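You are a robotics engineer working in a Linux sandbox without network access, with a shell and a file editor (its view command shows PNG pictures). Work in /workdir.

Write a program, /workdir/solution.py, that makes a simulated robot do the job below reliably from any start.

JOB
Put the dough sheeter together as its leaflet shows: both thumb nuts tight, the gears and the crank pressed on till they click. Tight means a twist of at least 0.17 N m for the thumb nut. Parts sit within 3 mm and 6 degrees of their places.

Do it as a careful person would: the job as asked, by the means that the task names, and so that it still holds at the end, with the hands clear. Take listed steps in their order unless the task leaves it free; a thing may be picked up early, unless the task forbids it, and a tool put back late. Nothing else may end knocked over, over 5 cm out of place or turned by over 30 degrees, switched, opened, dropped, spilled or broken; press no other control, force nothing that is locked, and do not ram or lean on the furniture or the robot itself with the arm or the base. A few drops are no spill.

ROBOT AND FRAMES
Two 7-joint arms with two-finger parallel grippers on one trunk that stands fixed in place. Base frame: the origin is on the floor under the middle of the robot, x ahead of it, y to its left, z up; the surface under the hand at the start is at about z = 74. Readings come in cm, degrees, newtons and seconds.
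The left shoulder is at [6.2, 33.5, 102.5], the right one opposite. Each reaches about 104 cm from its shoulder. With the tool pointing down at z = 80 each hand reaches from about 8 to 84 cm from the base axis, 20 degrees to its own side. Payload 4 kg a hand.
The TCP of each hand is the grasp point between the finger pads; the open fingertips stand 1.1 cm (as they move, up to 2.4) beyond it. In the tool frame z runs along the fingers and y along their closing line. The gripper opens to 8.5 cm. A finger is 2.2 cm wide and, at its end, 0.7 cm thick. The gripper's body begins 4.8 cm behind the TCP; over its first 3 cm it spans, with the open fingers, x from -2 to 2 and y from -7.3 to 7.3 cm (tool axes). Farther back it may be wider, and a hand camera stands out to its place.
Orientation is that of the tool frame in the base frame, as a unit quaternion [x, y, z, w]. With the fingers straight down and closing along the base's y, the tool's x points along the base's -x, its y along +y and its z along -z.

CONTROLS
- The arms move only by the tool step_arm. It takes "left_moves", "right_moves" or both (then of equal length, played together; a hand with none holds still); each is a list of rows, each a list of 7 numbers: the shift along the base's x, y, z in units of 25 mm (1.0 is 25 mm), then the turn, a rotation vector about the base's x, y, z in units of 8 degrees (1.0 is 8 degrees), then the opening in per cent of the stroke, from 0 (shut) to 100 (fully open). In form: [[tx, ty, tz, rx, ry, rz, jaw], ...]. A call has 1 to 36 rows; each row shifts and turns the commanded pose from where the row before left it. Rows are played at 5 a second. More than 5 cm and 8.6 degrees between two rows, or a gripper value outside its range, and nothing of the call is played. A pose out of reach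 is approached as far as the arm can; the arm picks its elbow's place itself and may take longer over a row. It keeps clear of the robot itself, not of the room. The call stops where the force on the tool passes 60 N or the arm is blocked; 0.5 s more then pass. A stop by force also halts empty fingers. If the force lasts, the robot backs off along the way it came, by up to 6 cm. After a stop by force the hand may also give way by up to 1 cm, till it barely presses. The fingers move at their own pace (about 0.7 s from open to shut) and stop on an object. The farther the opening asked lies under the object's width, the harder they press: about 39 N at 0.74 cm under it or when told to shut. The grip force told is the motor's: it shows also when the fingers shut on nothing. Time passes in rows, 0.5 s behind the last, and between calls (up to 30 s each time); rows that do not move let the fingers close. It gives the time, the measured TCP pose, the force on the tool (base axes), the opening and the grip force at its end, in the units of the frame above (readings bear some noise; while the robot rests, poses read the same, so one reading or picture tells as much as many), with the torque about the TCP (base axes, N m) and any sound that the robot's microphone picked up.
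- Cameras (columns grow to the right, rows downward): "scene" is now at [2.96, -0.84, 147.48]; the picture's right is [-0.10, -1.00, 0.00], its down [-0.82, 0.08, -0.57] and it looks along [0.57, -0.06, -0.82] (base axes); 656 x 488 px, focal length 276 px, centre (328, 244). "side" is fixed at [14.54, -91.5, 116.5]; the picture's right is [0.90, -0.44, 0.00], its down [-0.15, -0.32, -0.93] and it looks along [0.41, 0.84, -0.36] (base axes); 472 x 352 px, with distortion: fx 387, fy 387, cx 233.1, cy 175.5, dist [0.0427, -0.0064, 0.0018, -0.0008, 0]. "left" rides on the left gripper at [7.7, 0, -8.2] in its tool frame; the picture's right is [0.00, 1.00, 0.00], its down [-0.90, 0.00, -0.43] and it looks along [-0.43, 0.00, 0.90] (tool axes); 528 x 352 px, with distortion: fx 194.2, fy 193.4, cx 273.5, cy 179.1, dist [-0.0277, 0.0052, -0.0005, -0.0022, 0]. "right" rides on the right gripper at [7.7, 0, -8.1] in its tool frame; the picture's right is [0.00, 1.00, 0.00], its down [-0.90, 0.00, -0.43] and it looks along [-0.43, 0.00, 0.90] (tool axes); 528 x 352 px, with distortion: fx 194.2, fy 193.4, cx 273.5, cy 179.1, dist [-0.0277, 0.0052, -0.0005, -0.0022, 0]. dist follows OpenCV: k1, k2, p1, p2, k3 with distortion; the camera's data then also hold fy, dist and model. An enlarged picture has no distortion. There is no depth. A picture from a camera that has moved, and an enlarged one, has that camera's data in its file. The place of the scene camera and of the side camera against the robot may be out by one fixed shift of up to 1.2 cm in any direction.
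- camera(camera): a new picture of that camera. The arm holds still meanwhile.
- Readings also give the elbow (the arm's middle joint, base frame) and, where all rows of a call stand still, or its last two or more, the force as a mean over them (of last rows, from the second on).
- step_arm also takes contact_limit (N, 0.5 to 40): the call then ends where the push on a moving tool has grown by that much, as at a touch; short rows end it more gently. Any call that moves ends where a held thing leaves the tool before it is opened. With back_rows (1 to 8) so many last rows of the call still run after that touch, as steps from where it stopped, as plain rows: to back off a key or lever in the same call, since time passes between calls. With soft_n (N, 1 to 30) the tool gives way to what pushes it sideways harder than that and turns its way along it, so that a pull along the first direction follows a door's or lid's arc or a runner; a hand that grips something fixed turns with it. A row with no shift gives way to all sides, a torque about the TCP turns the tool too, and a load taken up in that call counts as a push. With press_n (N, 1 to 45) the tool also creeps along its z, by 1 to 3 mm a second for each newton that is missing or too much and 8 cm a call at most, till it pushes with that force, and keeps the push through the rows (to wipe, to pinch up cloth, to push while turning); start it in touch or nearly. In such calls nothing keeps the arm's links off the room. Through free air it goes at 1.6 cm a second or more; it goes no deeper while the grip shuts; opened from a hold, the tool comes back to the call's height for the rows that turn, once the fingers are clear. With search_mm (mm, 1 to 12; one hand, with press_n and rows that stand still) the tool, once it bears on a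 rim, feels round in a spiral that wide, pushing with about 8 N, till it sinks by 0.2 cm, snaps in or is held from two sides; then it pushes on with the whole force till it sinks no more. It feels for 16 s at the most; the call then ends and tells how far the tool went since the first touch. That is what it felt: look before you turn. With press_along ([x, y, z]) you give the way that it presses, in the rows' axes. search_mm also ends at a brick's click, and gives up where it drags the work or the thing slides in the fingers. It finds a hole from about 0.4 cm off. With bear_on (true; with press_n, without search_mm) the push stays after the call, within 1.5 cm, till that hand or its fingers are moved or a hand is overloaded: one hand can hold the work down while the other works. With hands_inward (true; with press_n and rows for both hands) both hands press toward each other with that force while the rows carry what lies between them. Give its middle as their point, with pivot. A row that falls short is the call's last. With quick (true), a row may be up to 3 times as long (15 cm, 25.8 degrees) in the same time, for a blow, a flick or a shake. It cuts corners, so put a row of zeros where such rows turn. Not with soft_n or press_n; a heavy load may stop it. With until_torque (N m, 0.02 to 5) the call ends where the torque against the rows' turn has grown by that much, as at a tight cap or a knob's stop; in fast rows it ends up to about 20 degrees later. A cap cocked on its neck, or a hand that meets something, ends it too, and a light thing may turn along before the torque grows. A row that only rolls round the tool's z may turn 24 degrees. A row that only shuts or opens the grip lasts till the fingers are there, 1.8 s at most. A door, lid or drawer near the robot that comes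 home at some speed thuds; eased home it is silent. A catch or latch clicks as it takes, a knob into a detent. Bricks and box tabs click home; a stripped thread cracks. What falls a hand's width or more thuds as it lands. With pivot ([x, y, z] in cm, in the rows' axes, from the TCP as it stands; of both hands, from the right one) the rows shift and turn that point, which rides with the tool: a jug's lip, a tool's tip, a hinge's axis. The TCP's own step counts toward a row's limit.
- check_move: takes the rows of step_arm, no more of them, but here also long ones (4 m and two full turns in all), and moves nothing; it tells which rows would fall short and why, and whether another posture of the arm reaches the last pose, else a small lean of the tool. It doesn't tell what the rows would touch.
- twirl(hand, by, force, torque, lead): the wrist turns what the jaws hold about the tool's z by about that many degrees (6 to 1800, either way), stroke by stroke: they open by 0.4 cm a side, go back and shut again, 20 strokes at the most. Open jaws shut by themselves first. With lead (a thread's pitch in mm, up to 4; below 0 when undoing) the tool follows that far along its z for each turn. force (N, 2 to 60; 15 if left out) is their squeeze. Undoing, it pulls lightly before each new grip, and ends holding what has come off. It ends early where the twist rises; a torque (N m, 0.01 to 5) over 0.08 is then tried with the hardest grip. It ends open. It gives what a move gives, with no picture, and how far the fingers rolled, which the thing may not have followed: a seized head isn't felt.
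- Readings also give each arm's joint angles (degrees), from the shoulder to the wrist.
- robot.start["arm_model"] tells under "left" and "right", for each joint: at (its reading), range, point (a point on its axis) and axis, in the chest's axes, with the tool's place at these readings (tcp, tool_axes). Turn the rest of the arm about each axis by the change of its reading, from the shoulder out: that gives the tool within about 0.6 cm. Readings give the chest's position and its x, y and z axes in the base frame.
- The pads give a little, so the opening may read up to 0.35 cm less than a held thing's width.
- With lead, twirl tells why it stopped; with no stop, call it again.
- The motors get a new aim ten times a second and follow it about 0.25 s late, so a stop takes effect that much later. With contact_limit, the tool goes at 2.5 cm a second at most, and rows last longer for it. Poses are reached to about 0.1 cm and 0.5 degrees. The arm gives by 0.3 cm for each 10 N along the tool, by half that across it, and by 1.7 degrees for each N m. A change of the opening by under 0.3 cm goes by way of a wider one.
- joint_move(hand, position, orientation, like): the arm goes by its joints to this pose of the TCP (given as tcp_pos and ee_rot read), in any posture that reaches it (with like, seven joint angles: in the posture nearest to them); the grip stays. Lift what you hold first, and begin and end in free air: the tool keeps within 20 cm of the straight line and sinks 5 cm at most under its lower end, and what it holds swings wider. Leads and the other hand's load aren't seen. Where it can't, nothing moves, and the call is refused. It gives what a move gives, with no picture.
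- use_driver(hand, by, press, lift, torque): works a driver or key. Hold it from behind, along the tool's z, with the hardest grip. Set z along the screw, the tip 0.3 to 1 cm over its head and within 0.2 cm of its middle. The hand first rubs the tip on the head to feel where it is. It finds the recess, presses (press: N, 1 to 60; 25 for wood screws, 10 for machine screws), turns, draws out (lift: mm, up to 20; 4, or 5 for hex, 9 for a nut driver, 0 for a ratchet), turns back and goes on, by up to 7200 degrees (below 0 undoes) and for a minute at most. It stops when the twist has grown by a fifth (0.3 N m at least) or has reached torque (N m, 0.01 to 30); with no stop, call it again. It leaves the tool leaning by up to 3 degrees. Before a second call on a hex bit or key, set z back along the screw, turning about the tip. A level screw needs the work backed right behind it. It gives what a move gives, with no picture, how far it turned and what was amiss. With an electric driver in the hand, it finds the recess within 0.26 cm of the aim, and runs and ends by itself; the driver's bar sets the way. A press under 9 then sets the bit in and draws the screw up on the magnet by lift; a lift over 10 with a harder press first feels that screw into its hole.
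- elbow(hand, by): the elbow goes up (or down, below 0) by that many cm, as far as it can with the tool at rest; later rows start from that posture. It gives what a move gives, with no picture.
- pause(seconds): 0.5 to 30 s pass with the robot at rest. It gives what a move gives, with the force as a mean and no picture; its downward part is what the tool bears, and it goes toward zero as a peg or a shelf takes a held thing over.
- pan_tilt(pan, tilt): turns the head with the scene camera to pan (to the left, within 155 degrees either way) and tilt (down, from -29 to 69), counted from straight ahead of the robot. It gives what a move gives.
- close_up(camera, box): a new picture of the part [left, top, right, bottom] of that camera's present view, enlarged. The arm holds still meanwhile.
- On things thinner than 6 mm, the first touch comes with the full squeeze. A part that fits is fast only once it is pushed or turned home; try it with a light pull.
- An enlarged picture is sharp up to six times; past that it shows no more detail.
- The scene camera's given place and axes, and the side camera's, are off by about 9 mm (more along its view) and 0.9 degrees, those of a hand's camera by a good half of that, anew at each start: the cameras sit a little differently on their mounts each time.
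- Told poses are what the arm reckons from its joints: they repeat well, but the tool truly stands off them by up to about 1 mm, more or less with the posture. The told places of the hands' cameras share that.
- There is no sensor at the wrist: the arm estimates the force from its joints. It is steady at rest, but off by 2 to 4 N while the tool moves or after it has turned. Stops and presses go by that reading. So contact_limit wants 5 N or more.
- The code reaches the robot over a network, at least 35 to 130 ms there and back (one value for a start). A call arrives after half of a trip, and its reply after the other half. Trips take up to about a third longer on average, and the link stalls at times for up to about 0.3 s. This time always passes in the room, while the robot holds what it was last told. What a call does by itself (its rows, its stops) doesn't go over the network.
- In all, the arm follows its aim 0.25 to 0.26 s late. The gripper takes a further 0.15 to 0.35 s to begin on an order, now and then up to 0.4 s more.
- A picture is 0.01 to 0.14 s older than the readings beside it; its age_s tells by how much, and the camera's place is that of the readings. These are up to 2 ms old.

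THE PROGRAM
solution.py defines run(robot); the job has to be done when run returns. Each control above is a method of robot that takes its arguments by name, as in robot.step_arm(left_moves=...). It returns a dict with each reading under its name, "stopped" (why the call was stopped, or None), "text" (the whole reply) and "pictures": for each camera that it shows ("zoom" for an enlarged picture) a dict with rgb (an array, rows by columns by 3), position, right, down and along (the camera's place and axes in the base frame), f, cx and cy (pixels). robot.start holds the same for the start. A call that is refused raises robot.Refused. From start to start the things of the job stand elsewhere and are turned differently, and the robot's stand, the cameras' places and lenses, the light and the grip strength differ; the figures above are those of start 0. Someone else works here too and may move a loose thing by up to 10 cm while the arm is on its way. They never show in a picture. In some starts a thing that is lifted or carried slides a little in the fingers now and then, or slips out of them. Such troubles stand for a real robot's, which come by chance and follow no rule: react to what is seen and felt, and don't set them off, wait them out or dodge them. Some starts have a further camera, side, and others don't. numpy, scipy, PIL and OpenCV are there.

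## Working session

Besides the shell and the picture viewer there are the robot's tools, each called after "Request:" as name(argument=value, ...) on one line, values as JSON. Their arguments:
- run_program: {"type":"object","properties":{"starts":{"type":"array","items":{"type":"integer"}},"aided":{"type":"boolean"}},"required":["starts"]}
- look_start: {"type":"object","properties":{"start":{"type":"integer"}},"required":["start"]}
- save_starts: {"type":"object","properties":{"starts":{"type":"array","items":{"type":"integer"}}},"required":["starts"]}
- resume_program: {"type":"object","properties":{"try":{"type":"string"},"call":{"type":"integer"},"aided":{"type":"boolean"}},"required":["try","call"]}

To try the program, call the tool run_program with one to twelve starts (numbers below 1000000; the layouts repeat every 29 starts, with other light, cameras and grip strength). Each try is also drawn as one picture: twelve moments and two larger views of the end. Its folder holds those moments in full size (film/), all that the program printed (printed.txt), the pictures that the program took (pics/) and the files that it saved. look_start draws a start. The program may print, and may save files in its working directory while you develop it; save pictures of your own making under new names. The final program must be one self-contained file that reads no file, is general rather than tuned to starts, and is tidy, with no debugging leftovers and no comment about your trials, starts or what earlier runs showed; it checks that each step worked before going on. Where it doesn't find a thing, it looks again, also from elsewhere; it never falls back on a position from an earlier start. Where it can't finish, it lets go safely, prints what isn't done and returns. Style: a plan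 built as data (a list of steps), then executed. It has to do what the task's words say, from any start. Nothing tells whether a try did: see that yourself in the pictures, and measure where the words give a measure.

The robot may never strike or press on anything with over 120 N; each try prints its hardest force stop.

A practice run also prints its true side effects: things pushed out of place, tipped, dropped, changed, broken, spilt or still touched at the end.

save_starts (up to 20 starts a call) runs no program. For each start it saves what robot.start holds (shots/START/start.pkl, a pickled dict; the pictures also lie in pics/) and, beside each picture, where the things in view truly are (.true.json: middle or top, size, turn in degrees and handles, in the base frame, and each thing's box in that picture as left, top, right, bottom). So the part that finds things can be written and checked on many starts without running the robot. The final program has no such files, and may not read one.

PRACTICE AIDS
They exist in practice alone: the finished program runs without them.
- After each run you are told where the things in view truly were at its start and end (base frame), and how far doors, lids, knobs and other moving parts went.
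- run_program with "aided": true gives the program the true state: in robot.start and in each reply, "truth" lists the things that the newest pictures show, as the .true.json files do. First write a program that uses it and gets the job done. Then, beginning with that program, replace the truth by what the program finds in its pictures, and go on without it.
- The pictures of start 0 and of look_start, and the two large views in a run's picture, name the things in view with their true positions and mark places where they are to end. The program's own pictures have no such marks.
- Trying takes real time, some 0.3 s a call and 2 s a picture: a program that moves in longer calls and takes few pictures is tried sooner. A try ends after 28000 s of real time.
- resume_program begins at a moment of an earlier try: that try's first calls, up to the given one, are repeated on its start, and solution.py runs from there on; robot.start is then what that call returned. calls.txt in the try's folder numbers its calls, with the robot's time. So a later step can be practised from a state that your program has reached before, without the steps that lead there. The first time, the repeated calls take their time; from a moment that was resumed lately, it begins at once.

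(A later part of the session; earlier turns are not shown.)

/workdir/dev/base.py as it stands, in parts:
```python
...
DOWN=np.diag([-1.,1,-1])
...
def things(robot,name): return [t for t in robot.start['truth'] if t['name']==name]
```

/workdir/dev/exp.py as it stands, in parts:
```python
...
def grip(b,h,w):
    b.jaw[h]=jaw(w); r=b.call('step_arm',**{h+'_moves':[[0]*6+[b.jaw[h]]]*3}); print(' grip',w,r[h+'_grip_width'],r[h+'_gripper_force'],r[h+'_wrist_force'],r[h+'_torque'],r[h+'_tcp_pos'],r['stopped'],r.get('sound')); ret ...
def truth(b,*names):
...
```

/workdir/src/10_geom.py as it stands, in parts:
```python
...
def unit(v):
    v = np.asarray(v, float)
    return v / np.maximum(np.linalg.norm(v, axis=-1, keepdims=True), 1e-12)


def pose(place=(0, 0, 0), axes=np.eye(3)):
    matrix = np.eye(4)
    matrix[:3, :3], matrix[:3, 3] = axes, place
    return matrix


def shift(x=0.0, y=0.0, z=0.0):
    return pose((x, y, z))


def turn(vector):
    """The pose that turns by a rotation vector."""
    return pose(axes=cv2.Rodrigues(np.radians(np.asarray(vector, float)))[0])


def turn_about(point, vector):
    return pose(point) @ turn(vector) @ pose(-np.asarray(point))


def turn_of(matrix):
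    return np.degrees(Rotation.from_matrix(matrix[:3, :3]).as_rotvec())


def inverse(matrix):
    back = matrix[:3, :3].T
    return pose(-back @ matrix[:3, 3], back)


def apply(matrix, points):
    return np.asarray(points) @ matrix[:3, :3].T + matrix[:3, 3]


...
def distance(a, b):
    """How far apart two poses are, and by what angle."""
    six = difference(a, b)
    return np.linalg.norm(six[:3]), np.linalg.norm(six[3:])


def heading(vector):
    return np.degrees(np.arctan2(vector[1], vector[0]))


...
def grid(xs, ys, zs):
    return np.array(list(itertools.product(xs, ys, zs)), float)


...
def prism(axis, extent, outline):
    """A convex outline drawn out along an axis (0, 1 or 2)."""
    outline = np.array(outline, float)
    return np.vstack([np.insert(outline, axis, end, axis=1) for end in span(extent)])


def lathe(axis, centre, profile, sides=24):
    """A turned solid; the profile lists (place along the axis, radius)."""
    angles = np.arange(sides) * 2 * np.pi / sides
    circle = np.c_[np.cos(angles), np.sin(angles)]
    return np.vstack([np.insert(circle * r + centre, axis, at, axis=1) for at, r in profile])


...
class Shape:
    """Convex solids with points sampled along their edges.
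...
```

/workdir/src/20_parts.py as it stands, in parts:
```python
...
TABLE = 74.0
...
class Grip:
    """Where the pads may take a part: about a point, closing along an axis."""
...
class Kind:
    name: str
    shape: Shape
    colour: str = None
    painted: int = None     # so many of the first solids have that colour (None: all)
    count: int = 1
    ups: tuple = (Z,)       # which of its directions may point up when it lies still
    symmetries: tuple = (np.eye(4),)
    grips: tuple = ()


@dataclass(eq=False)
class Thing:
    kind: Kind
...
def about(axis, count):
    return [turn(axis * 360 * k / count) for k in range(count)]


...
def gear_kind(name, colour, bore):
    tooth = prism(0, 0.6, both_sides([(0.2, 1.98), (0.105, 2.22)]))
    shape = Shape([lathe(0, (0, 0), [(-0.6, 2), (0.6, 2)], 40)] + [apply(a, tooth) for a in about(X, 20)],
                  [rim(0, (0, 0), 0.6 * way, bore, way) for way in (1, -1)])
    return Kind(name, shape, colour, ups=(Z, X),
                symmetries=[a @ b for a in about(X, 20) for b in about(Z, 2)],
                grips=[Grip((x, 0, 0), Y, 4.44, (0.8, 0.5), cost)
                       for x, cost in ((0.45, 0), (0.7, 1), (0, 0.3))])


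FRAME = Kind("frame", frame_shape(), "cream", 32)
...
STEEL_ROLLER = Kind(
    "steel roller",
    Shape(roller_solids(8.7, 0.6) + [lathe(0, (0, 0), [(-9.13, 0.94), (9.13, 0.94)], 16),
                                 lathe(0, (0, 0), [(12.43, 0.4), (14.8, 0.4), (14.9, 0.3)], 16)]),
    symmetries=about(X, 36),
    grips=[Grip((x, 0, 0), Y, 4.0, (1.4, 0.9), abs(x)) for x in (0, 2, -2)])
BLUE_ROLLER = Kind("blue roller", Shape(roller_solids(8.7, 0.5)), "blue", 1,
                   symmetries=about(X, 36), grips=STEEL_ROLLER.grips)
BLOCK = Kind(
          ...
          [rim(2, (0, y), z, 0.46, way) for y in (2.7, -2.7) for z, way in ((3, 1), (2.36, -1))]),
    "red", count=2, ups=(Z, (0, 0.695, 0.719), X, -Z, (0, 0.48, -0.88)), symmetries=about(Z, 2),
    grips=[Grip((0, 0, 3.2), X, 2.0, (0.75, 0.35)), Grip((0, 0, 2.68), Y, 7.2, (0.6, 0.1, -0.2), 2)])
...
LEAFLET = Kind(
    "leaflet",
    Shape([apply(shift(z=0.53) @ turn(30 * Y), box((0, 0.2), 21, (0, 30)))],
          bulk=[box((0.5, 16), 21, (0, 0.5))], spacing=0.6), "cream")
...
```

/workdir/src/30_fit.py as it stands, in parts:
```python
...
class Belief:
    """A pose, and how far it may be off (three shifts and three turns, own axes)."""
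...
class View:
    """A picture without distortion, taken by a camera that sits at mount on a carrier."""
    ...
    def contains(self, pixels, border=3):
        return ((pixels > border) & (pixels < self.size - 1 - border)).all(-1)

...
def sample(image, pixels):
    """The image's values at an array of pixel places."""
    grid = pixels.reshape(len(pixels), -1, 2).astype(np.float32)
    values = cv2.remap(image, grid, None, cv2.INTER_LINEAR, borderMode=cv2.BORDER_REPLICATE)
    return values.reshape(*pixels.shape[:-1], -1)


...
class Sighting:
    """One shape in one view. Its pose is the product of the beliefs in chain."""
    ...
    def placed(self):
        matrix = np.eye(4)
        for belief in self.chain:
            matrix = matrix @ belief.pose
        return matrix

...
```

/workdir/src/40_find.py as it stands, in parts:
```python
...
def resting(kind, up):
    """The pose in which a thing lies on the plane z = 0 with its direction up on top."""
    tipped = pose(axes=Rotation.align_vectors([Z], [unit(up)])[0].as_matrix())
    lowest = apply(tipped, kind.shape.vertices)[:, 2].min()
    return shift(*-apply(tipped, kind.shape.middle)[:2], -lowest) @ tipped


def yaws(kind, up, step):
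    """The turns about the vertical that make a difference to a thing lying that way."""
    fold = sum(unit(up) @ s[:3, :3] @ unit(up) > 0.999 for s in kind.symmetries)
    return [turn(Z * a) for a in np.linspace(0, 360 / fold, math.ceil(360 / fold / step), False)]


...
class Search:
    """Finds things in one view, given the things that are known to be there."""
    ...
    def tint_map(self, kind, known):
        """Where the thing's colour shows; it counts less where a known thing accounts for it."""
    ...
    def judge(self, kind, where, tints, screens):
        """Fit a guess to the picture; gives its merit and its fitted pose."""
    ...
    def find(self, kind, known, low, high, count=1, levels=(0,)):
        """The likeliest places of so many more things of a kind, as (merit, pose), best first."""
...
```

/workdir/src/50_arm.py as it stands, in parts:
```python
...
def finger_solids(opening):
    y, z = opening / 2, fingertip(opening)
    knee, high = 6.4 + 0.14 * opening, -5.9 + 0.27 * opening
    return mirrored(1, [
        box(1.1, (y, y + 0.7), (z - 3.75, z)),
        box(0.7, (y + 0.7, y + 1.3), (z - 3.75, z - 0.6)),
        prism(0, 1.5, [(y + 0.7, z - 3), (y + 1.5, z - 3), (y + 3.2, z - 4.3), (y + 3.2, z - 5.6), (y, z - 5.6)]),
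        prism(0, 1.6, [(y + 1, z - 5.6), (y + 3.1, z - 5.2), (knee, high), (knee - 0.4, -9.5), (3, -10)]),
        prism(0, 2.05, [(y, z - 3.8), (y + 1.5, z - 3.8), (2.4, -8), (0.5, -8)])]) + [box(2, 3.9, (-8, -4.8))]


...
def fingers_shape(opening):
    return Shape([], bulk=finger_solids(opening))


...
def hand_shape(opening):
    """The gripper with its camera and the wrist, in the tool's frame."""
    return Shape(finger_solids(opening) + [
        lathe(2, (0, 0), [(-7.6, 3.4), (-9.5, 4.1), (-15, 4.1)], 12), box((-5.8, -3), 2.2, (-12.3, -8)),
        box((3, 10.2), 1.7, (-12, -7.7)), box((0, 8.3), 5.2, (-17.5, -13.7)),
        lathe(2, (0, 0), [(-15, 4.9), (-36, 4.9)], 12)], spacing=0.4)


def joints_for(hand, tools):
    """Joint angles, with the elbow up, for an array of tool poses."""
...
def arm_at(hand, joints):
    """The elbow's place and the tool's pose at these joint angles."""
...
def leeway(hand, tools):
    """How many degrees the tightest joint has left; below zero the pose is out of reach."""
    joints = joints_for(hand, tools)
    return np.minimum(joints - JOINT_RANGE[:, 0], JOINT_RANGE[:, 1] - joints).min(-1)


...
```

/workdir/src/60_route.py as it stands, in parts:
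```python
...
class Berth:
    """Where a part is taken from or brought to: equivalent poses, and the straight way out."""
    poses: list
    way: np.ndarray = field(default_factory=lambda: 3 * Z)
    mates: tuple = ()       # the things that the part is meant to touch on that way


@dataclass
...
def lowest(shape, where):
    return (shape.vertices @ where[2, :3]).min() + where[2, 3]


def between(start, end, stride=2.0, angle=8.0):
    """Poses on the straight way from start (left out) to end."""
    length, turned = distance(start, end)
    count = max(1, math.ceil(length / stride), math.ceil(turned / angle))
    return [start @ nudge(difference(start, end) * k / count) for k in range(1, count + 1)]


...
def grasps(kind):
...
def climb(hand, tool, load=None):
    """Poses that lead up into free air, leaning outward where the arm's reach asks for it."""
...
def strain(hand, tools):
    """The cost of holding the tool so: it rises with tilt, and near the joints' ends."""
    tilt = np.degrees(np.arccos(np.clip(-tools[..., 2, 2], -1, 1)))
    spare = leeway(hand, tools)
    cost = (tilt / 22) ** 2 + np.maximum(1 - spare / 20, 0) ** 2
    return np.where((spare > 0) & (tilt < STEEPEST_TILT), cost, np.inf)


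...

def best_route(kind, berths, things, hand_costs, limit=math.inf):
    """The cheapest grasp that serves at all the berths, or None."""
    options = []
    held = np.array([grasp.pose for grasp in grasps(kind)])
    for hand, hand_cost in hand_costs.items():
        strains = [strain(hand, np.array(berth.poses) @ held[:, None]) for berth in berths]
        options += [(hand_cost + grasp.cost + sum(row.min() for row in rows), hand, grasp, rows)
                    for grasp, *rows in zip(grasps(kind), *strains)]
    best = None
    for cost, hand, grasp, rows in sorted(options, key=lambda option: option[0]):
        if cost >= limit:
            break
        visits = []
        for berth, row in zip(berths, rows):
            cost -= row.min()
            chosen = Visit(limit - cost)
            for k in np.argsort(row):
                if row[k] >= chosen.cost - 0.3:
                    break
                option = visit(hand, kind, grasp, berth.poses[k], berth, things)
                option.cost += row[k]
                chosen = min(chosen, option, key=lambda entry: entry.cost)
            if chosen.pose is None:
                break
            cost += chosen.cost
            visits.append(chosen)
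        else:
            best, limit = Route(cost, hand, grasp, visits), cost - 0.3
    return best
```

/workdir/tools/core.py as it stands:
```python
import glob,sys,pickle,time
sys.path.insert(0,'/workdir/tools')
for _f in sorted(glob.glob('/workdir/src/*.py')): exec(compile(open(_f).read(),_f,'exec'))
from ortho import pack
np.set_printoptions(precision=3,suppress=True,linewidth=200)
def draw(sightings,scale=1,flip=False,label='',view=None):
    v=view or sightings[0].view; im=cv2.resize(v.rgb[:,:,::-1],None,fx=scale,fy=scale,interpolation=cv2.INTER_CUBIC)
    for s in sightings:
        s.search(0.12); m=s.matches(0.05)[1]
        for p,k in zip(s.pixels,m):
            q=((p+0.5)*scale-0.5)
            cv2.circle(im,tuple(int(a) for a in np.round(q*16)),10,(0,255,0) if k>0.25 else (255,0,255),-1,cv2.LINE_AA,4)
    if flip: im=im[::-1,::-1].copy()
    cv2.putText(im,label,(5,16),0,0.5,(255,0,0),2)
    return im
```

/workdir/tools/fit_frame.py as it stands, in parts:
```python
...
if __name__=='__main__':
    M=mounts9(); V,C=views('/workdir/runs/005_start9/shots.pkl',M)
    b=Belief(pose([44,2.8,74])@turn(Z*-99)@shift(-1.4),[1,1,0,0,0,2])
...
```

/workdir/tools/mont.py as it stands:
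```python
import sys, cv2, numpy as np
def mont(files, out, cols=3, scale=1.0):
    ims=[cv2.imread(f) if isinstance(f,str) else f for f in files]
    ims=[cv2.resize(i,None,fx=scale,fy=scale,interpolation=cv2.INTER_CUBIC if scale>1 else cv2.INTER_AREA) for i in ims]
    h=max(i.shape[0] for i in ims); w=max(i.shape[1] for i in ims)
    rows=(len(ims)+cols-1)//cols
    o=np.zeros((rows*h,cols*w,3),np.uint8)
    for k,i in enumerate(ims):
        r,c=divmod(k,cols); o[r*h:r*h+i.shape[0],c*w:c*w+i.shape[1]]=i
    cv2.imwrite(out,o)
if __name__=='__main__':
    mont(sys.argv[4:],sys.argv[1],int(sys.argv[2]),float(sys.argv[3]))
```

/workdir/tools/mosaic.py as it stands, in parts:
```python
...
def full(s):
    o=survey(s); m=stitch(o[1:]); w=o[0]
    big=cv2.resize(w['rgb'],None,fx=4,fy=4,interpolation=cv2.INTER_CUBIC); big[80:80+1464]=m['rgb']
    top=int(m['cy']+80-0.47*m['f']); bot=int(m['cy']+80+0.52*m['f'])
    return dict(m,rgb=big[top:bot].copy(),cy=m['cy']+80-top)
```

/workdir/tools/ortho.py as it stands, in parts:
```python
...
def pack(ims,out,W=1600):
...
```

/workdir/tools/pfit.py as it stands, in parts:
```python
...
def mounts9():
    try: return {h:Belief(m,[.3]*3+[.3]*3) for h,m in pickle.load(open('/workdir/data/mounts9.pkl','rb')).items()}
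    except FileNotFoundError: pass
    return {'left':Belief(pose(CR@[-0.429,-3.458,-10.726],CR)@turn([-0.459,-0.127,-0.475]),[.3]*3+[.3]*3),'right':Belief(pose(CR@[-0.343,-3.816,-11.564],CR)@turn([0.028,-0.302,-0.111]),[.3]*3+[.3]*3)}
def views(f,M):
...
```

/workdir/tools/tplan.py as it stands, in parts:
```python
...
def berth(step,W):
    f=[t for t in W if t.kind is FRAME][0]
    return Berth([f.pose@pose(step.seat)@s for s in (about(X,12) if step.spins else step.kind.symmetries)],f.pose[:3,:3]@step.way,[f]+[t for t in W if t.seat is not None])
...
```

```bash
cd /workdir && cat > src/65_robot.py <<'E'


# ---------------------------------------------------------------------------
# Working the robot
# ---------------------------------------------------------------------------

class Setback(Exception):
    """Something did not go as planned; the step may be tried again."""


class Link:
    """The robot's controls, with its latest readings."""

    def __init__(self, robot):
        self.robot, self.readings = robot, dict(robot.start)
        self.lenses = robot.start["pictures"]

    def call(self, control, **arguments):
        try:
            reply = getattr(self.robot, control)(**arguments)
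        except self.robot.Refused as refusal:
            raise Setback(f"{control} was refused: {refusal}") from refusal
        self.readings.update(reply)
        return reply

    def picture(self, camera, points, focal):
        """A picture of points (in the camera's frame), joined from enlargements at least that sharp."""
        lens = self.lenses[camera]
        size, centre = np.array(lens["rgb"].shape[1::-1]), np.array([lens["cx"], lens["cy"]])
        pixels = np.clip(points[:, :2] / np.maximum(points[:, 2:], 1) * lens["f"] + centre, 0, size)
        middle, extent = (pixels.min(0) + pixels.max(0)) / 2, np.maximum(np.ptp(pixels, axis=0), size / 6)
        counts = np.ceil(extent / size * focal / lens["f"]).astype(int)
        stride = size * (extent / counts / size).max()
        half = np.minimum(stride + 3, size) / 2
        reach = np.minimum(counts * stride, size) / 2 - stride / 2
        middle = np.clip(middle, reach + stride / 2, size - reach - stride / 2)
        tiles = []
        for place in itertools.product(*map(np.linspace, middle - reach, middle + reach, counts)):
            place = np.clip(place, half, size - half)
            reply = self.call("close_up", camera=camera, box=np.r_[place - half, place + half].tolist())
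            tiles.append(reply["pictures"]["zoom"])
        return joined(tiles)


def joined(tiles):
    """One picture made of enlargements that were taken from the same place."""
    focal = tiles[0]["f"]
    corners = np.array([(np.array([(0, 0), tile["rgb"].shape[1::-1]]) - [tile["cx"], tile["cy"]])
                        * focal / tile["f"] for tile in tiles])
    low, whole = corners[:, 0].min(0), None
    size = np.round(corners[:, 1].max(0) - low).astype(int).tolist()
    for tile, (corner, _) in zip(tiles, corners):
        scale = focal / tile["f"]
        whole = cv2.warpAffine(tile["rgb"], np.c_[scale * np.eye(2), corner - low + (scale - 1) / 2], size, whole,
                               borderMode=cv2.BORDER_REPLICATE if whole is None else cv2.BORDER_TRANSPARENT)
    return dict(tiles[-1], rgb=whole, f=focal, cx=-low[0], cy=-low[1])


def told_pose(picture):
    axes = np.c_[picture["right"], picture["down"], picture["along"]]
    return pose(picture["position"], Rotation.from_matrix(axes).as_matrix())


class Head:
    def __init__(self, link):
        self.link, self.mount = link, Belief(np.eye(4), (0.9, 0.9, 1.3, 0.5, 0.5, 0.5))

    def look(self, points):
        self.link.call("pan_tilt", pan=0, tilt=60)
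        camera = told_pose(self.link.call("camera", camera="scene")["pictures"]["scene"])
        picture = self.link.picture("scene", apply(inverse(camera), points), 1300)
        return View(picture, Belief(told_pose(picture)), self.mount)


class Hand:
    """One arm with its gripper and its camera."""

    def __init__(self, link, name):
        self.link, self.name = link, name
        self.aim, self.opening = self.tool, STROKE
        self.mount = Belief(CAMERA_MOUNT, (0.5,) * 6)
        self.rest = MIRROR[name] @ shift(30, 60, 105) @ turn(-90 * Z) @ DOWN @ MIRROR[name]
        self.held = self.grasp = self.hold = None     # the thing, how it was taken, and its pose in the tool

    def reading(self, name):
        return np.array(self.link.readings[f"{self.name}_{name}"], float)

    @property
    def tool(self):
        return pose(self.reading("tcp_pos"), Rotation.from_quat(self.reading("ee_rot")).as_matrix())

    @property
    def joints(self):
        return self.reading("joint angles")

    @property
    def width(self):
        return round(float(self.reading("grip_width")), 2)

    def grips(self, width):
        return max(width - 0.45, 0.1) < self.width < width + 0.25

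    def check_hold(self):
        if self.held and not self.grips(self.grasp.width):
            raise Setback(f"the {self.held.kind.name} is not held as it should be")

    def follow(self, path, stride=4.0, angle=8.0, **options):
        """Go straight from pose to pose; gives the reply of the last call."""
        poses = [self.aim]
        for goal in path:
            poses += between(poses[-1], goal, stride, angle)
        for first in range(0, len(poses) - 1, 36):
            pairs = list(itertools.pairwise(poses[first:first + 37]))
            rows = [np.r_[(b - a)[:3, 3] / 2.5, turn_of(b @ inverse(a)) / 8, 100 * self.opening / STROKE].tolist()
                    for a, b in pairs]
            reply = self.link.call("step_arm", **{f"{self.name}_moves": rows}, **options)
            self.aim = pairs[-1][1]
            if "press_n" in options or "measured" in (reply["stopped"] or ""):
                self.aim = self.tool
            elif reply["stopped"]:
                on_the_way = [where for a, b in pairs for where in between(a, b, 0.03)]
                self.aim = min(on_the_way, key=lambda where: np.linalg.norm(where[:3, 3] - self.reading("tcp_pos")))
            self.check_hold()
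            if reply["stopped"]:
                break
        return reply

    def go(self, path, **options):
        """Follow a path that has to be free."""
        stopped = self.follow(path, **options)["stopped"]
        length, angle = distance(self.tool, path[-1])
        if stopped or length > 0.7 or angle > 3:
            self.aim = self.tool
            raise Setback(f"the {self.name} hand fell short: {stopped}")

    def set_jaws(self, opening):
        self.opening = opening
        self.follow([self.aim])

    def sweep_is_clear(self, stations, things):
        """Whether the hand and its load keep off the things when the joints go from station to station."""
        tools = np.array([arm_at(self.name, joints)[1] for a, b in itertools.pairwise(stations)
                          for joints in np.linspace(a, b, 3 + int(abs(b - a).max() / 6))])
        bodies = [(hand_shape(STROKE), tools)]
        if self.held:
            bodies.append((self.held.kind.shape, tools @ self.hold))
        return all(gap(shape, path, thing, 1.5) > gap(shape, path[[0, -1]], thing, 1.5) - 0.2
                   for shape, path in bodies for thing in things)

    def travel(self, goal, things):
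        """Go by the joints through free air, in an arc over the things if need be."""
        start, end = self.joints, joints_for(self.name, goal)
        up = -np.eye(7)[1]
        detours = ([], [(start + end) / 2 + 12 * up], [start + 12 * up, end + 12 * up],
                   [start + 28 * up, end + 28 * up])
        detour = next((stops for stops in detours if self.sweep_is_clear([start, *stops, end], things)), None)
        if detour is None:
            raise Setback(f"the {self.name} hand has no free way")
        for where, joints in [(arm_at(self.name, stop)[1], stop) for stop in detour] + [(goal, end)]:
            reply = self.link.call("joint_move", hand=self.name, position=where[:3, 3].tolist(), like=joints.tolist(),
                                   orientation=Rotation.from_matrix(where[:3, :3]).as_quat().tolist())
            self.aim = self.tool if reply["stopped"] else where
            self.check_hold()
            if reply["stopped"]:
                raise Setback(f"the {self.name} hand was stopped: {reply['stopped']}")

    def rise(self):
        """Go straight up into free air."""
        path = climb(self.name, self.aim, self.held and (self.held.kind.shape, self.hold))
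        if path:
            self.follow(path)

    def park(self, things):
        if distance(self.tool, self.rest)[0] > 1:
            self.rise()
            self.travel(self.rest, things)

    def sees(self, points, tool):
        """Whether the camera has all these points in view from a pose of the tool."""
        x, y, depth = apply(inverse(tool @ self.mount.pose), points).T
        return bool(((abs(x) < 1.2 * depth) & (abs(y) < 0.85 * depth)).all())

    def look(self, points, focal=190):
        picture = self.link.picture(self.name, apply(inverse(self.tool @ self.mount.pose), points), focal)
        tool = pose(self.tool[:3, 3], (told_pose(picture) @ inverse(CAMERA_MOUNT))[:3, :3])
        view = View(picture, Belief(tool), self.mount)
        view.screens = [(fingers_shape(round(self.width, 1)), tool, 0.12)]
        return view

    def viewpoints(self, target, things):
        """Free poses from which the camera looks down at a point, the handiest first."""
        away = (CLEAR_HEIGHT + 12 - target[2])
        tools = np.array([
            pose(target) @ turn(bearing * Z) @ turn(slant * Y) @ shift(z=away / math.cos(math.radians(slant)))
            @ turn((yaw - bearing) * Z) @ turn(15 * Y) @ DOWN @ pose(-CAMERA_MOUNT[:3, 3])
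            for slant, bearing in [(0, 0), *itertools.product((20, 40), range(0, 360, 45))]
            for yaw in range(0, 360, 30)])
        costs = strain(self.name, tools) + np.linalg.norm(tools[:, :3, 3] - target, axis=1) / 5
        costs += abs(joints_for(self.name, tools) - self.joints).max(1) / 150
        return (tools[k] for k in np.argsort(costs) if np.isfinite(costs[k])
                and all(gap(hand_shape(STROKE), tools[k], thing, 2.0) >= 2 for thing in things))
E
python3 - <<'E'
import sys; sys.path.insert(0,'/workdir/tools')
from core import *
print(sys.version)
t=turn(15*Y)@DOWN
print(t[:3,:3]@CAMERA_MOUNT[:3,2], (DOWN@CAMERA_MOUNT)[:3,2])
from pfit import views,mounts9
V,c=views('/workdir/runs/010_start9/shots.pkl',mounts9())
V2,c=views('/workdir/runs/009_start9/shots.pkl',mounts9())
V3,c=views('/workdir/runs/005_start9/shots.pkl',mounts9())
ims=[]
for v in [x for x in V+V2 if x][:4]+[x for x in V2 if x][:7:2]+[x for x in V3 if x][:1]:
    w=v.state[v.cam+'_grip_width']; im=v.rgb[:,:,::-1].copy()
    for s in finger_solids(w):
        cv2.polylines(im,[cv2.convexHull(v.pixels(apply(v.carrier.pose,s)).round().astype(np.int32))],True,(0,255,0),1)
    cv2.putText(im,'%s %.2f'%(v.cam,w),(5,16),0,0.5,(255,0,0),2); ims.append(im)
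pack(ims,'/workdir/view/a.png')
E
```

```text
3.13.15 (main, Aug  5 2026, 12:25:43) [GCC 15.3.0]
[ 0.182  0.    -0.983] [ 0.431  0.    -0.903]
```

View /workdir/view/a.png

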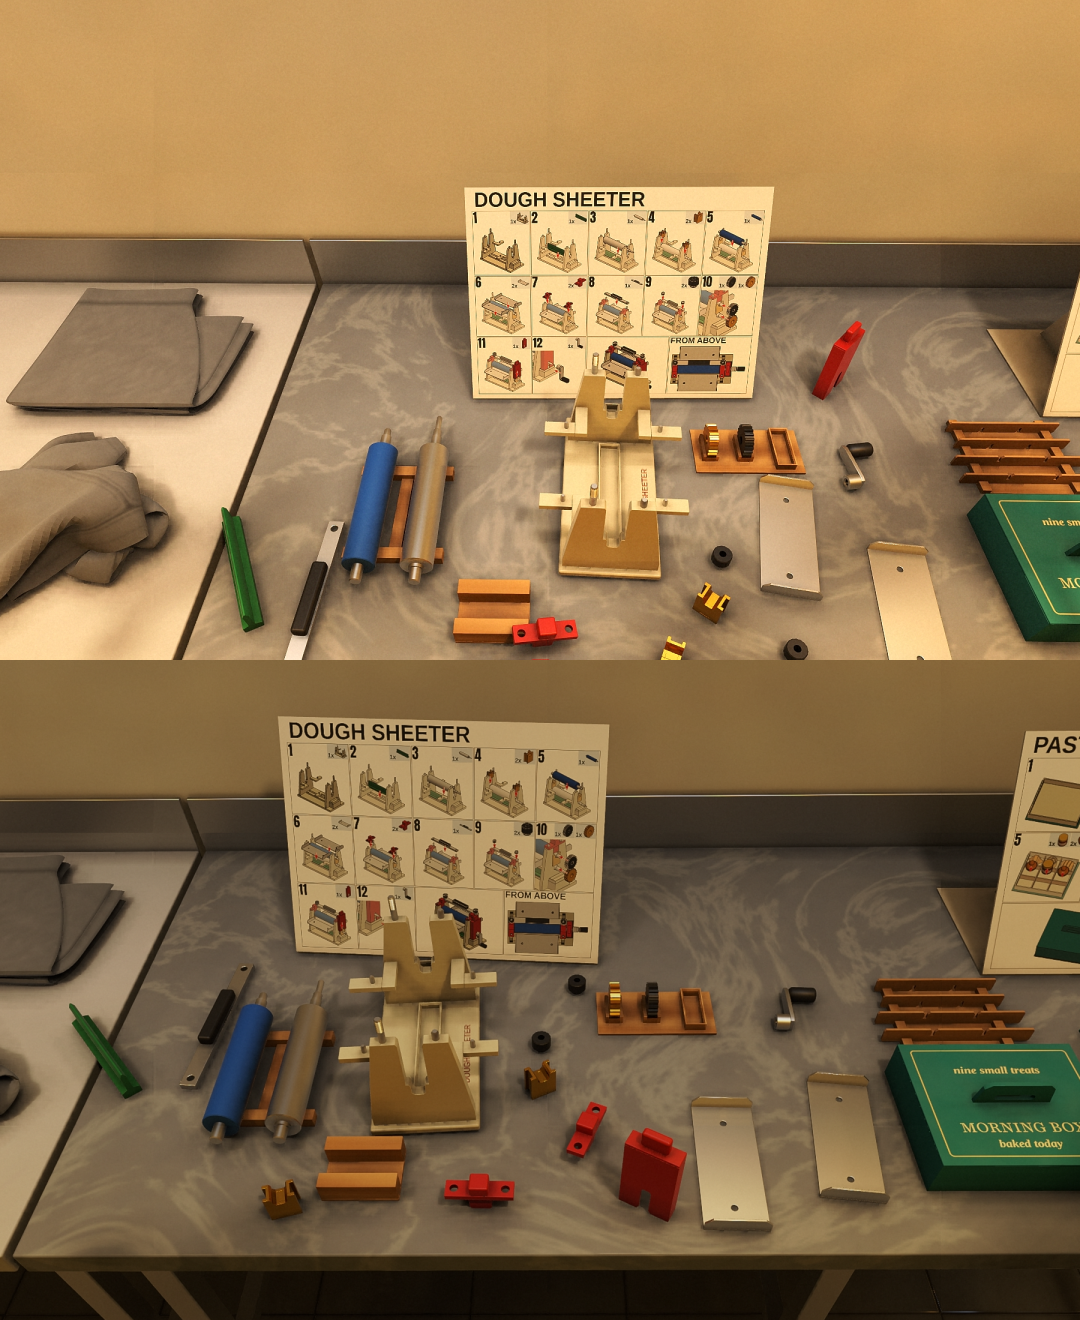

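```bash
cd /workdir && tail -5 tools/ortho.py; ls -lat view | head -4
```

```text
    for r in rows:
        x=0
        for c in r: o[y:y+c.shape[0],x:x+c.shape[1]]=c; x+=c.shape[1]+4
        y+=max(c.shape[0] for c in r)+4
    cv2.imwrite('/workdir/view/'+out+'.png',o)
total 122420
-rw-r--r--  1 agent agent 1936251 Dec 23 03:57 a.png
-rw-r--r--  1 agent agent 3898300 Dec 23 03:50 found28.png
-rw-r--r--  1 agent agent 3566924 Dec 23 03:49 found26.png
```

```bash
cd /workdir && python3 - <<'E'
import sys; sys.path.insert(0,'/workdir/tools')
from core import *
from pfit import views,mounts9
V,c=views('/workdir/runs/010_start9/shots.pkl',mounts9())
V2,c=views('/workdir/runs/009_start9/shots.pkl',mounts9())
V3,c=views('/workdir/runs/005_start9/shots.pkl',mounts9())
ims=[]
for v in [x for x in V+V2 if x][:4]+[x for x in V2 if x][:7:2]+[x for x in V3 if x][:1]:
    w=v.state[v.cam+'_grip_width']; im=v.rgb[:,:,::-1].copy()
    for s in finger_solids(w):
        cv2.polylines(im,[cv2.convexHull(v.pixels(apply(v.carrier.pose,s)).round().astype(np.int32))],True,(0,255,0),1)
    cv2.putText(im,'%s %.2f'%(v.cam,w),(5,16),0,0.5,(255,0,0),2); ims.append(im)
pack(ims,'a')
E
```

```text
(no output)
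```

View /workdir/view/a.png

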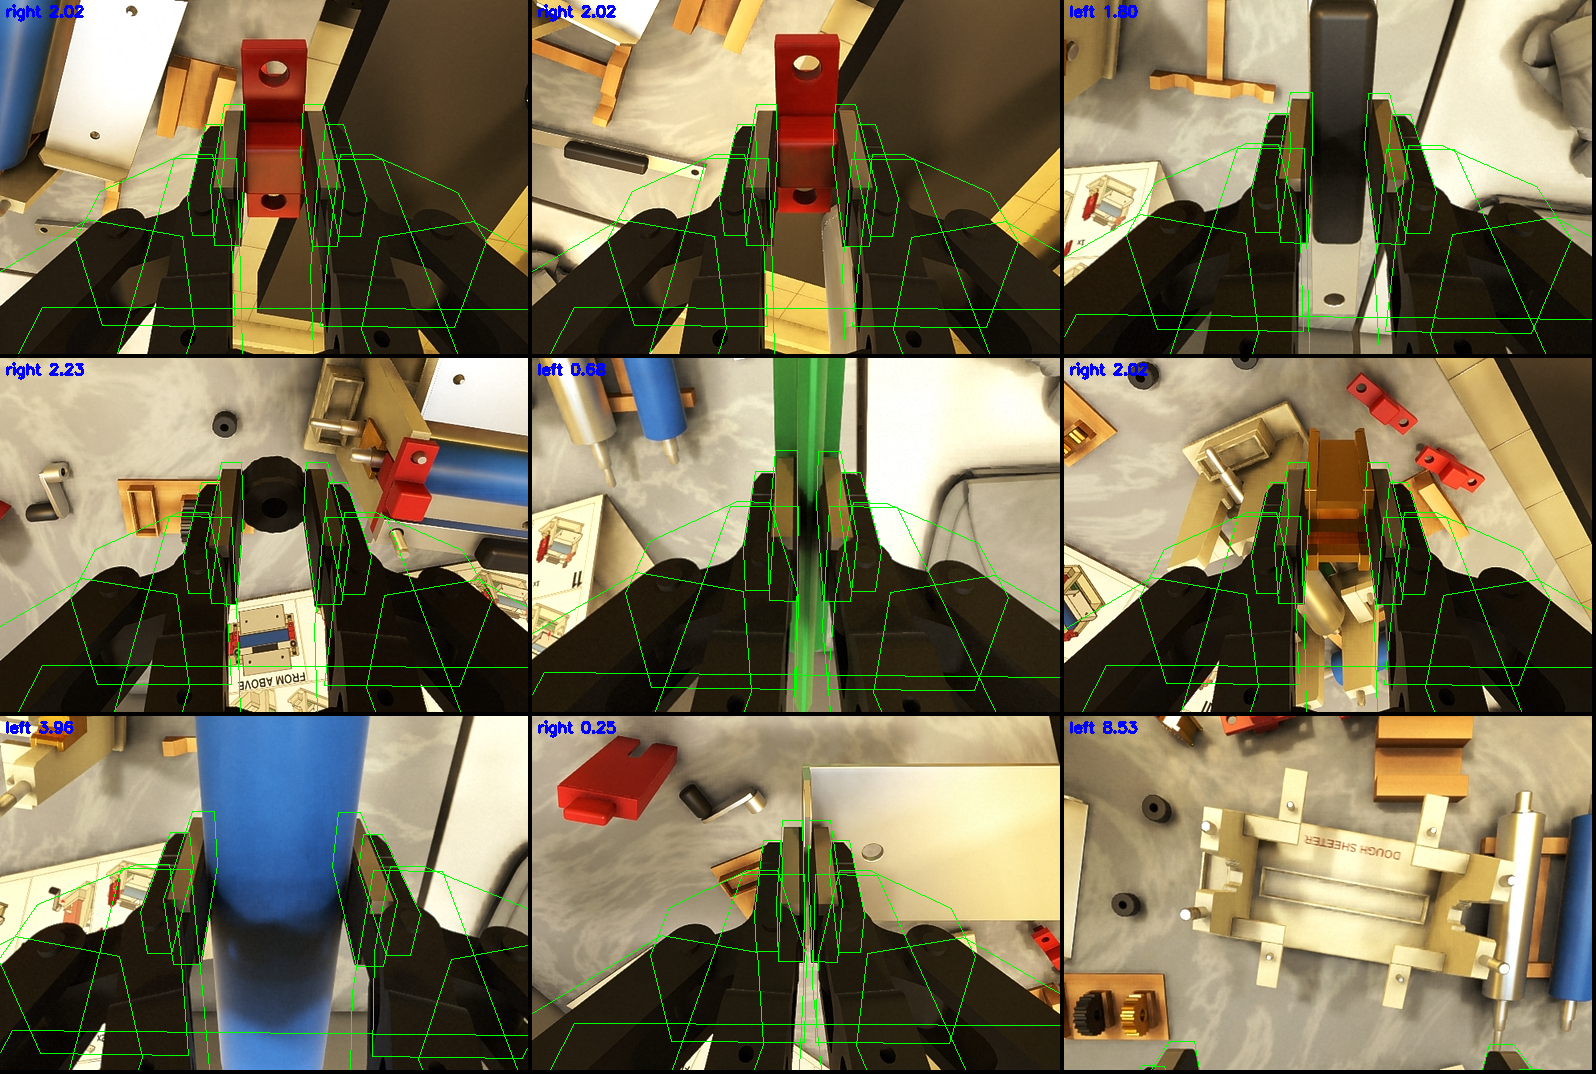

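```bash
cd /workdir && python3 - <<'E'
import re
def sub(f,a,b,n=1):
    s=open(f).read(); assert a in s,(f,a); open(f,'w').write(s.replace(a,b,n))
sub('src/50_arm.py','''        prism(0, 2.05, [(y, z - 3.8), (y + 1.5, z - 3.8), (2.4, -8), (0.5, -8)])]) + [box(2, 3.9, (-8, -4.8))]''',
'''        prism(0, 2.05, [(y + 0.2, z - 3.8), (y + 1.5, z - 3.8), (2.4, -8), (0.6, -8)])])''')
sub('src/50_arm.py','''        lathe(2, (0, 0), [(-7.6, 3.4), (-9.5, 4.1), (-15, 4.1)], 12), box((-5.8, -3), 2.2, (-12.3, -8)),
        box((3, 10.2), 1.7, (-12, -7.7)), box((0, 8.3), 5.2, (-17.5, -13.7)),''','''        box(2, 3.9, (-8, -4.8)), lathe(2, (0, 0), [(-7.6, 3.4), (-9.5, 4.1), (-15, 4.1)], 12),
        box((-5.8, -3), 2.2, (-12.3, -8)), box((3, 10.2), 1.7, (-12, -7.7)), box((0, 8.3), 5.2, (-17.5, -13.7)),''')
sub('src/65_robot.py','tool, 0.12)]','tool, 0.04)]')
sub('src/20_parts.py','''    grips: tuple = ()

''','''    grips: tuple = ()
    racked: float = 0.0     # how high its rack holds it
    phases: tuple = (np.eye(4),)    # turns that change its look, but not how it lies

''')
sub('src/20_parts.py','''    return Kind(name, shape, colour, ups=(Z, X),''','''    return Kind(name, shape, colour, ups=(Z, X), racked=0.3, phases=about(X, 120)[:6],''')
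sub('src/20_parts.py','''    symmetries=about(X, 36),
    grips=[Grip((x, 0, 0), Y, 4.0, (1.4, 0.9), abs(x)) for x in (0, 2, -2)])''','''    symmetries=about(X, 36), racked=0.5,
    grips=[Grip((x, 0, 0), Y, 4.0, (1.4, 0.9), abs(x)) for x in (0, 2, -2)])''')
sub('src/20_parts.py','symmetries=about(X, 36), grips=STEEL_ROLLER.grips)','symmetries=about(X, 36), racked=0.5, grips=STEEL_ROLLER.grips)')
sub('src/20_parts.py','(0, 0.48, -0.88)), symmetries=about(Z, 2),','(0, 0.48, -0.88)), symmetries=about(Z, 2), racked=0.6,')
sub('src/60_route.py','''    mates: tuple = ()       # the things that the part is meant to touch on that way
''','''    mates: tuple = ()       # the things that the part is meant to touch on that way
    costs: np.ndarray = 0.0
''')
sub('src/60_route.py','''def best_route(kind, berths, things, hand_costs, limit=math.inf):
    """The cheapest grasp that serves at all the berths, or None."""
    options = []
    held = np.array([grasp.pose for grasp in grasps(kind)])
    for hand, hand_cost in hand_costs.items():
        strains = [strain(hand, np.array(berth.poses) @ held[:, None]) for berth in berths]
        options += [(hand_cost + grasp.cost + sum(row.min() for row in rows), hand, grasp, rows)
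                    for grasp, *rows in zip(grasps(kind), *strains)]
    best = None
''','''def best_route(kind, berths, things, hand_costs, choices=None):
    """The cheapest grasp that serves at all the berths, or None."""
    options, choices = [], choices or grasps(kind)
    held = np.array([grasp.pose for grasp in choices])
    for hand, hand_cost in hand_costs.items():
        strains = [strain(hand, np.array(berth.poses) @ held[:, None]) + berth.costs for berth in berths]
        options += [(hand_cost + grasp.cost + sum(row.min() for row in rows), hand, grasp, rows)
                    for grasp, *rows in zip(choices, *strains)]
    best, limit = None, math.inf
''')
sub('src/60_route.py','''    spare = leeway(hand, tools)
    cost = (tilt / 22) ** 2 + np.maximum(1 - spare / 20, 0) ** 2
''','''    spare, roll = leeway(hand, tools), joints_for(hand, tools)[..., 6]
    cost = (tilt / 22) ** 2 + np.maximum(1 - spare / 20, 0) ** 2 + abs(roll) / 500
''')
E
cat > src/70_bench.py <<'E'


# ---------------------------------------------------------------------------
# Keeping track of the things
# ---------------------------------------------------------------------------

TABLE_LOW, TABLE_HIGH = np.array([18, -66]), np.array([88, 66])
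LEAST_MERIT = 0.3
FLAT, TILTED = (1, 1, 0.06, 0.4, 0.4, 8), (1, 1, 0.8, 12, 12, 10)
STANDING = (0.6, 0.6, 0.06, 0.15, 0.15, 3)


def around(point, radius):
    return point + box(radius, radius, radius)


def flattened(kind, where):
    """The nearest pose in which the thing can lie still, and whether that is its usual way."""
    ups = np.array([[symmetry[:3, :3] @ unit(up) for symmetry in kind.symmetries] for up in kind.ups])
    way, which = np.unravel_index((ups @ where[2, :3]).argmax(), ups.shape[:2])
    tip = Rotation.align_vectors([Z], [where[:3, :3] @ ups[way, which]])[0].as_rotvec(degrees=True)
    return turn_about(apply(where, kind.shape.middle), tip) @ where, way == 0


def on_table(where):
    return shift(*where[:2, 3], TABLE) @ turn(heading(where[:, 0]) * Z)


def best_fit(view, shape, guesses, screens):
    """Fit each guess of (pivot, pose, spread about the pivot, handicap); gives the best share and pose."""
    results = []
    for pivot, where, spread, handicap in guesses:
        belief = Belief(pivot, spread)
        sighting = Sighting(view, shape, [belief, Belief(inverse(pivot) @ where)], screens)
        share, _ = fit([sighting], [belief], [reach for reach in (0.6, 0.25, 0.12) if reach <= 2.5 * spread[0]])
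        results.append((share - handicap, share, sighting.placed()))
    return max(results, key=lambda result: result[0])[1:]


class Bench:
    """What is known of the things on the table."""

    def __init__(self):
        self.things, self.frame = [], Thing(FRAME, None, np.eye(4))
        self.mirages = []       # things seen from afar that a close look did not bear out
        self.ground = []        # places where something has been seen to lie on the table

    @property
    def machine(self):
        return [thing for thing in self.things if thing.seat is not None]

    def others(self, *left_out):
        return [thing for thing in self.things if thing not in left_out]

    def screens(self, *left_out):
        return [(thing.kind.shape, thing.pose, 0.03) for thing in self.others(*left_out)]

    def loose(self, kind):
        return [thing for thing in self.things if thing.kind is kind and thing.loose]

    def place_frame(self, where):
        if self.frame not in self.things:
            self.things.append(self.frame)
        for thing in self.machine:
            thing.pose = where @ thing.seat

    def find_frame(self, search, low, high):
        """Search for the frame with all that is on it; tells whether it was found."""
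        solids = [apply(thing.seat, solid) for thing in self.machine[1:] for solid in thing.kind.shape.solids]
        kind = replace(FRAME, shape=Shape(FRAME.shape.solids + solids, spacing=0.4)) if solids else FRAME
        merit, where = max(search.find(kind, [], low, high), default=(0, None))
        if merit > LEAST_MERIT:
            self.place_frame(where)
        return merit > LEAST_MERIT

    def add_found(self, search, kind, low, high, levels=(0,), ignored=()):
        """Search for the things of a kind that are not known yet; tells whether any was found."""
        missing = kind.count - sum(thing.kind is kind for thing in self.things)
        found = [Thing(kind, where) for merit, where in
                 search.find(kind, self.things + list(ignored), low, high, missing, levels) if merit > LEAST_MERIT]
        self.things += found
        self.ground += [thing.middle[:2] for thing in found if thing.loose]
        return bool(found)

    def track_frame(self, view):
        """Fit the frame, with all that is on it, to a view; tells whether it is still about there."""
        belief = Belief(on_table(self.frame.pose), STANDING)
        share, _ = fit([Sighting(view, thing.kind.shape, [belief, Belief(thing.seat)], self.screens(thing))
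                        for thing in self.machine], [belief])
        if share > LEAST_MERIT:
            self.place_frame(belief.pose)
        return share > LEAST_MERIT

    def track_hold(self, view, hand):
        """Fit the held part to a view; it may have slid or turned between the pads."""
        tool, thing = view.carrier.pose, hand.held
        guesses = [(tool, tool @ hand.hold, (0.2, 0.15, 0.08, 1, 3, 1), 0)]
        guesses += [(tool, tool @ shift(x, 0, z) @ turn(pitch * Y) @ hand.hold, (0.6, 0.15, 0.6, 3, 15, 3), 0.05)
                    for x, z, pitch in grid((-0.8, 0, 0.8), (-0.6, 0, 0.6), (-20, 0, 20))]
        share, thing.pose = best_fit(view, thing.kind.shape, guesses, self.screens(thing))
        if share > LEAST_MERIT:
            hand.hold = inverse(tool) @ thing.pose
        thing.pose = tool @ hand.hold

    def settle(self, view, thing):
        """Fit a loose thing to a close view, lying flat unless the view speaks against it."""
        kind, eye = thing.kind, view.pose[:3, 3]
        flat, usual = flattened(kind, thing.pose)
        ray, guesses = (eye - thing.middle) / (eye - thing.middle)[2], []
        for rank, level in enumerate(dict.fromkeys([kind.racked * usual, 0])):
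            move = pose(ray * (TABLE + level - lowest(kind.shape, flat)))
            guesses += [(move @ pose(thing.middle), move @ flat @ phase, FLAT, 0.02 * rank) for phase in kind.phases]
        guesses += [(pose(thing.middle), turn_about(thing.middle, tip) @ thing.pose, TILTED, 0.08)
                    for tip in grid((-18, 0, 18), (-18, 0, 18), [0])]
        share, where = best_fit(view, kind.shape, guesses, self.screens(thing))
        if share > LEAST_MERIT:
            thing.pose = where
        return share

    def study(self, view, thing):
        """Find a loose thing anew in a close view, and its neighbours with it; gives how well it fits."""
        search = Search(view)
        if view.contains(view.pixels(self.frame.middle)):
            self.track_frame(view)
        for other in self.others(thing, *self.machine):
            if view.contains(view.pixels(other.middle)) and other.kind is not LEAFLET:
                merit, where = search.judge(other.kind, other.pose, search.tint_map(other.kind, []),
                                            self.screens(other))
                other.pose = where if merit > LEAST_MERIT + 0.1 else other.pose
        kind, others = thing.kind, self.others(thing)
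        found = search.find(kind, others, thing.middle[:2] - 4, thing.middle[:2] + 4, 1, (0, 0.6, 1.6, 3))
        found.append(search.judge(kind, thing.pose, search.tint_map(kind, others), self.screens(thing)))
        if max(merit for merit, _ in found) < LEAST_MERIT + 0.2:
            found += search.find(kind, others, thing.middle[:2] - 14, thing.middle[:2] + 14)
        merit, where = max(found, key=lambda entry: entry[0])
        if merit < LEAST_MERIT / 2:
            return 0
        thing.pose = where
        return self.settle(view, thing)

    def seat_miss(self, view, thing, seats, way):
        """Fit a part that has been let go; gives how far and by what angle it is off the nearest seat."""
        kind, frame = thing.kind, self.frame.pose
        guesses = [(frame @ seat, frame @ seat @ phase, (0.1, 0.1, 0.05, 1, 1, 1), 0)
                   for seat in seats for phase in kind.phases]
        guesses += [(where, where, (0.6, 0.6, 0.6, 10, 10, 10), 0.1)
                    for where in [thing.pose] + [pose(out * unit(way)) @ frame @ seats[0] for out in (0, 0.8, 1.6)]]
        share, where = best_fit(view, kind.shape, guesses, self.screens(thing))
        if share < LEAST_MERIT:
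            return math.inf, math.inf
        thing.pose = where
        return min((distance(frame @ seat @ phase, where) for seat in seats for phase in kind.phases), key=sum)

    def free_spots(self, thing, up):
        """Poses in which a thing can be set down that way up, with room round it."""
        def cells(points):
            return np.round(2 * (np.asarray(points)[..., :2] - TABLE_LOW)).astype(np.int32)

        free = np.full(cells(TABLE_HIGH)[::-1], 1, np.uint8)
        taken = [apply(other.pose, other.kind.shape.vertices) for other in self.others(thing)]
        for outline in taken + [apply(self.frame.pose, box((-12, 24), 10, 0))]:
            cv2.fillConvexPoly(free, cv2.convexHull(cells(outline)), 0)
        room = np.minimum(cv2.distanceTransform(free, cv2.DIST_L2, 3) / 2, 6)
        room *= cv2.fillConvexPoly(np.zeros_like(free), cv2.convexHull(cells(self.ground)), 1)
        places = grid(*[np.arange(a, b, 2) for a, b in zip(TABLE_LOW, TABLE_HIGH)], [TABLE])
        ways = [yaw @ resting(thing.kind, up) for yaw in yaws(thing.kind, up, 30)]
        rooms = np.array([sample(room, cells(places[:, None] + apply(way, thing.kind.shape.feelers[::4]))).min((1, 2))
                          for way in ways]).T
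        merits = rooms.max(1) - np.linalg.norm((places - [45, 0, TABLE]) / [10, 20, 1], axis=1)
        spots = []
        for _ in range(8):
            k = np.where(rooms.max(1) > 1, merits, -np.inf).argmax()
            spots += [pose(places[k]) @ way for way, space in zip(ways, rooms[k]) if space > 1]
            merits[np.linalg.norm(places - places[k], axis=1) < 9] = -np.inf
        return spots
E
git init -q . 2>/dev/null; cat > .gitignore <<'E'
runs
shots
view
data
pics
start0
E
git add -A >/dev/null 2>&1; git -c user.name=a -c user.email=a@b commit -qm wip; echo ok
```

```text
okbash: git: command not found
```

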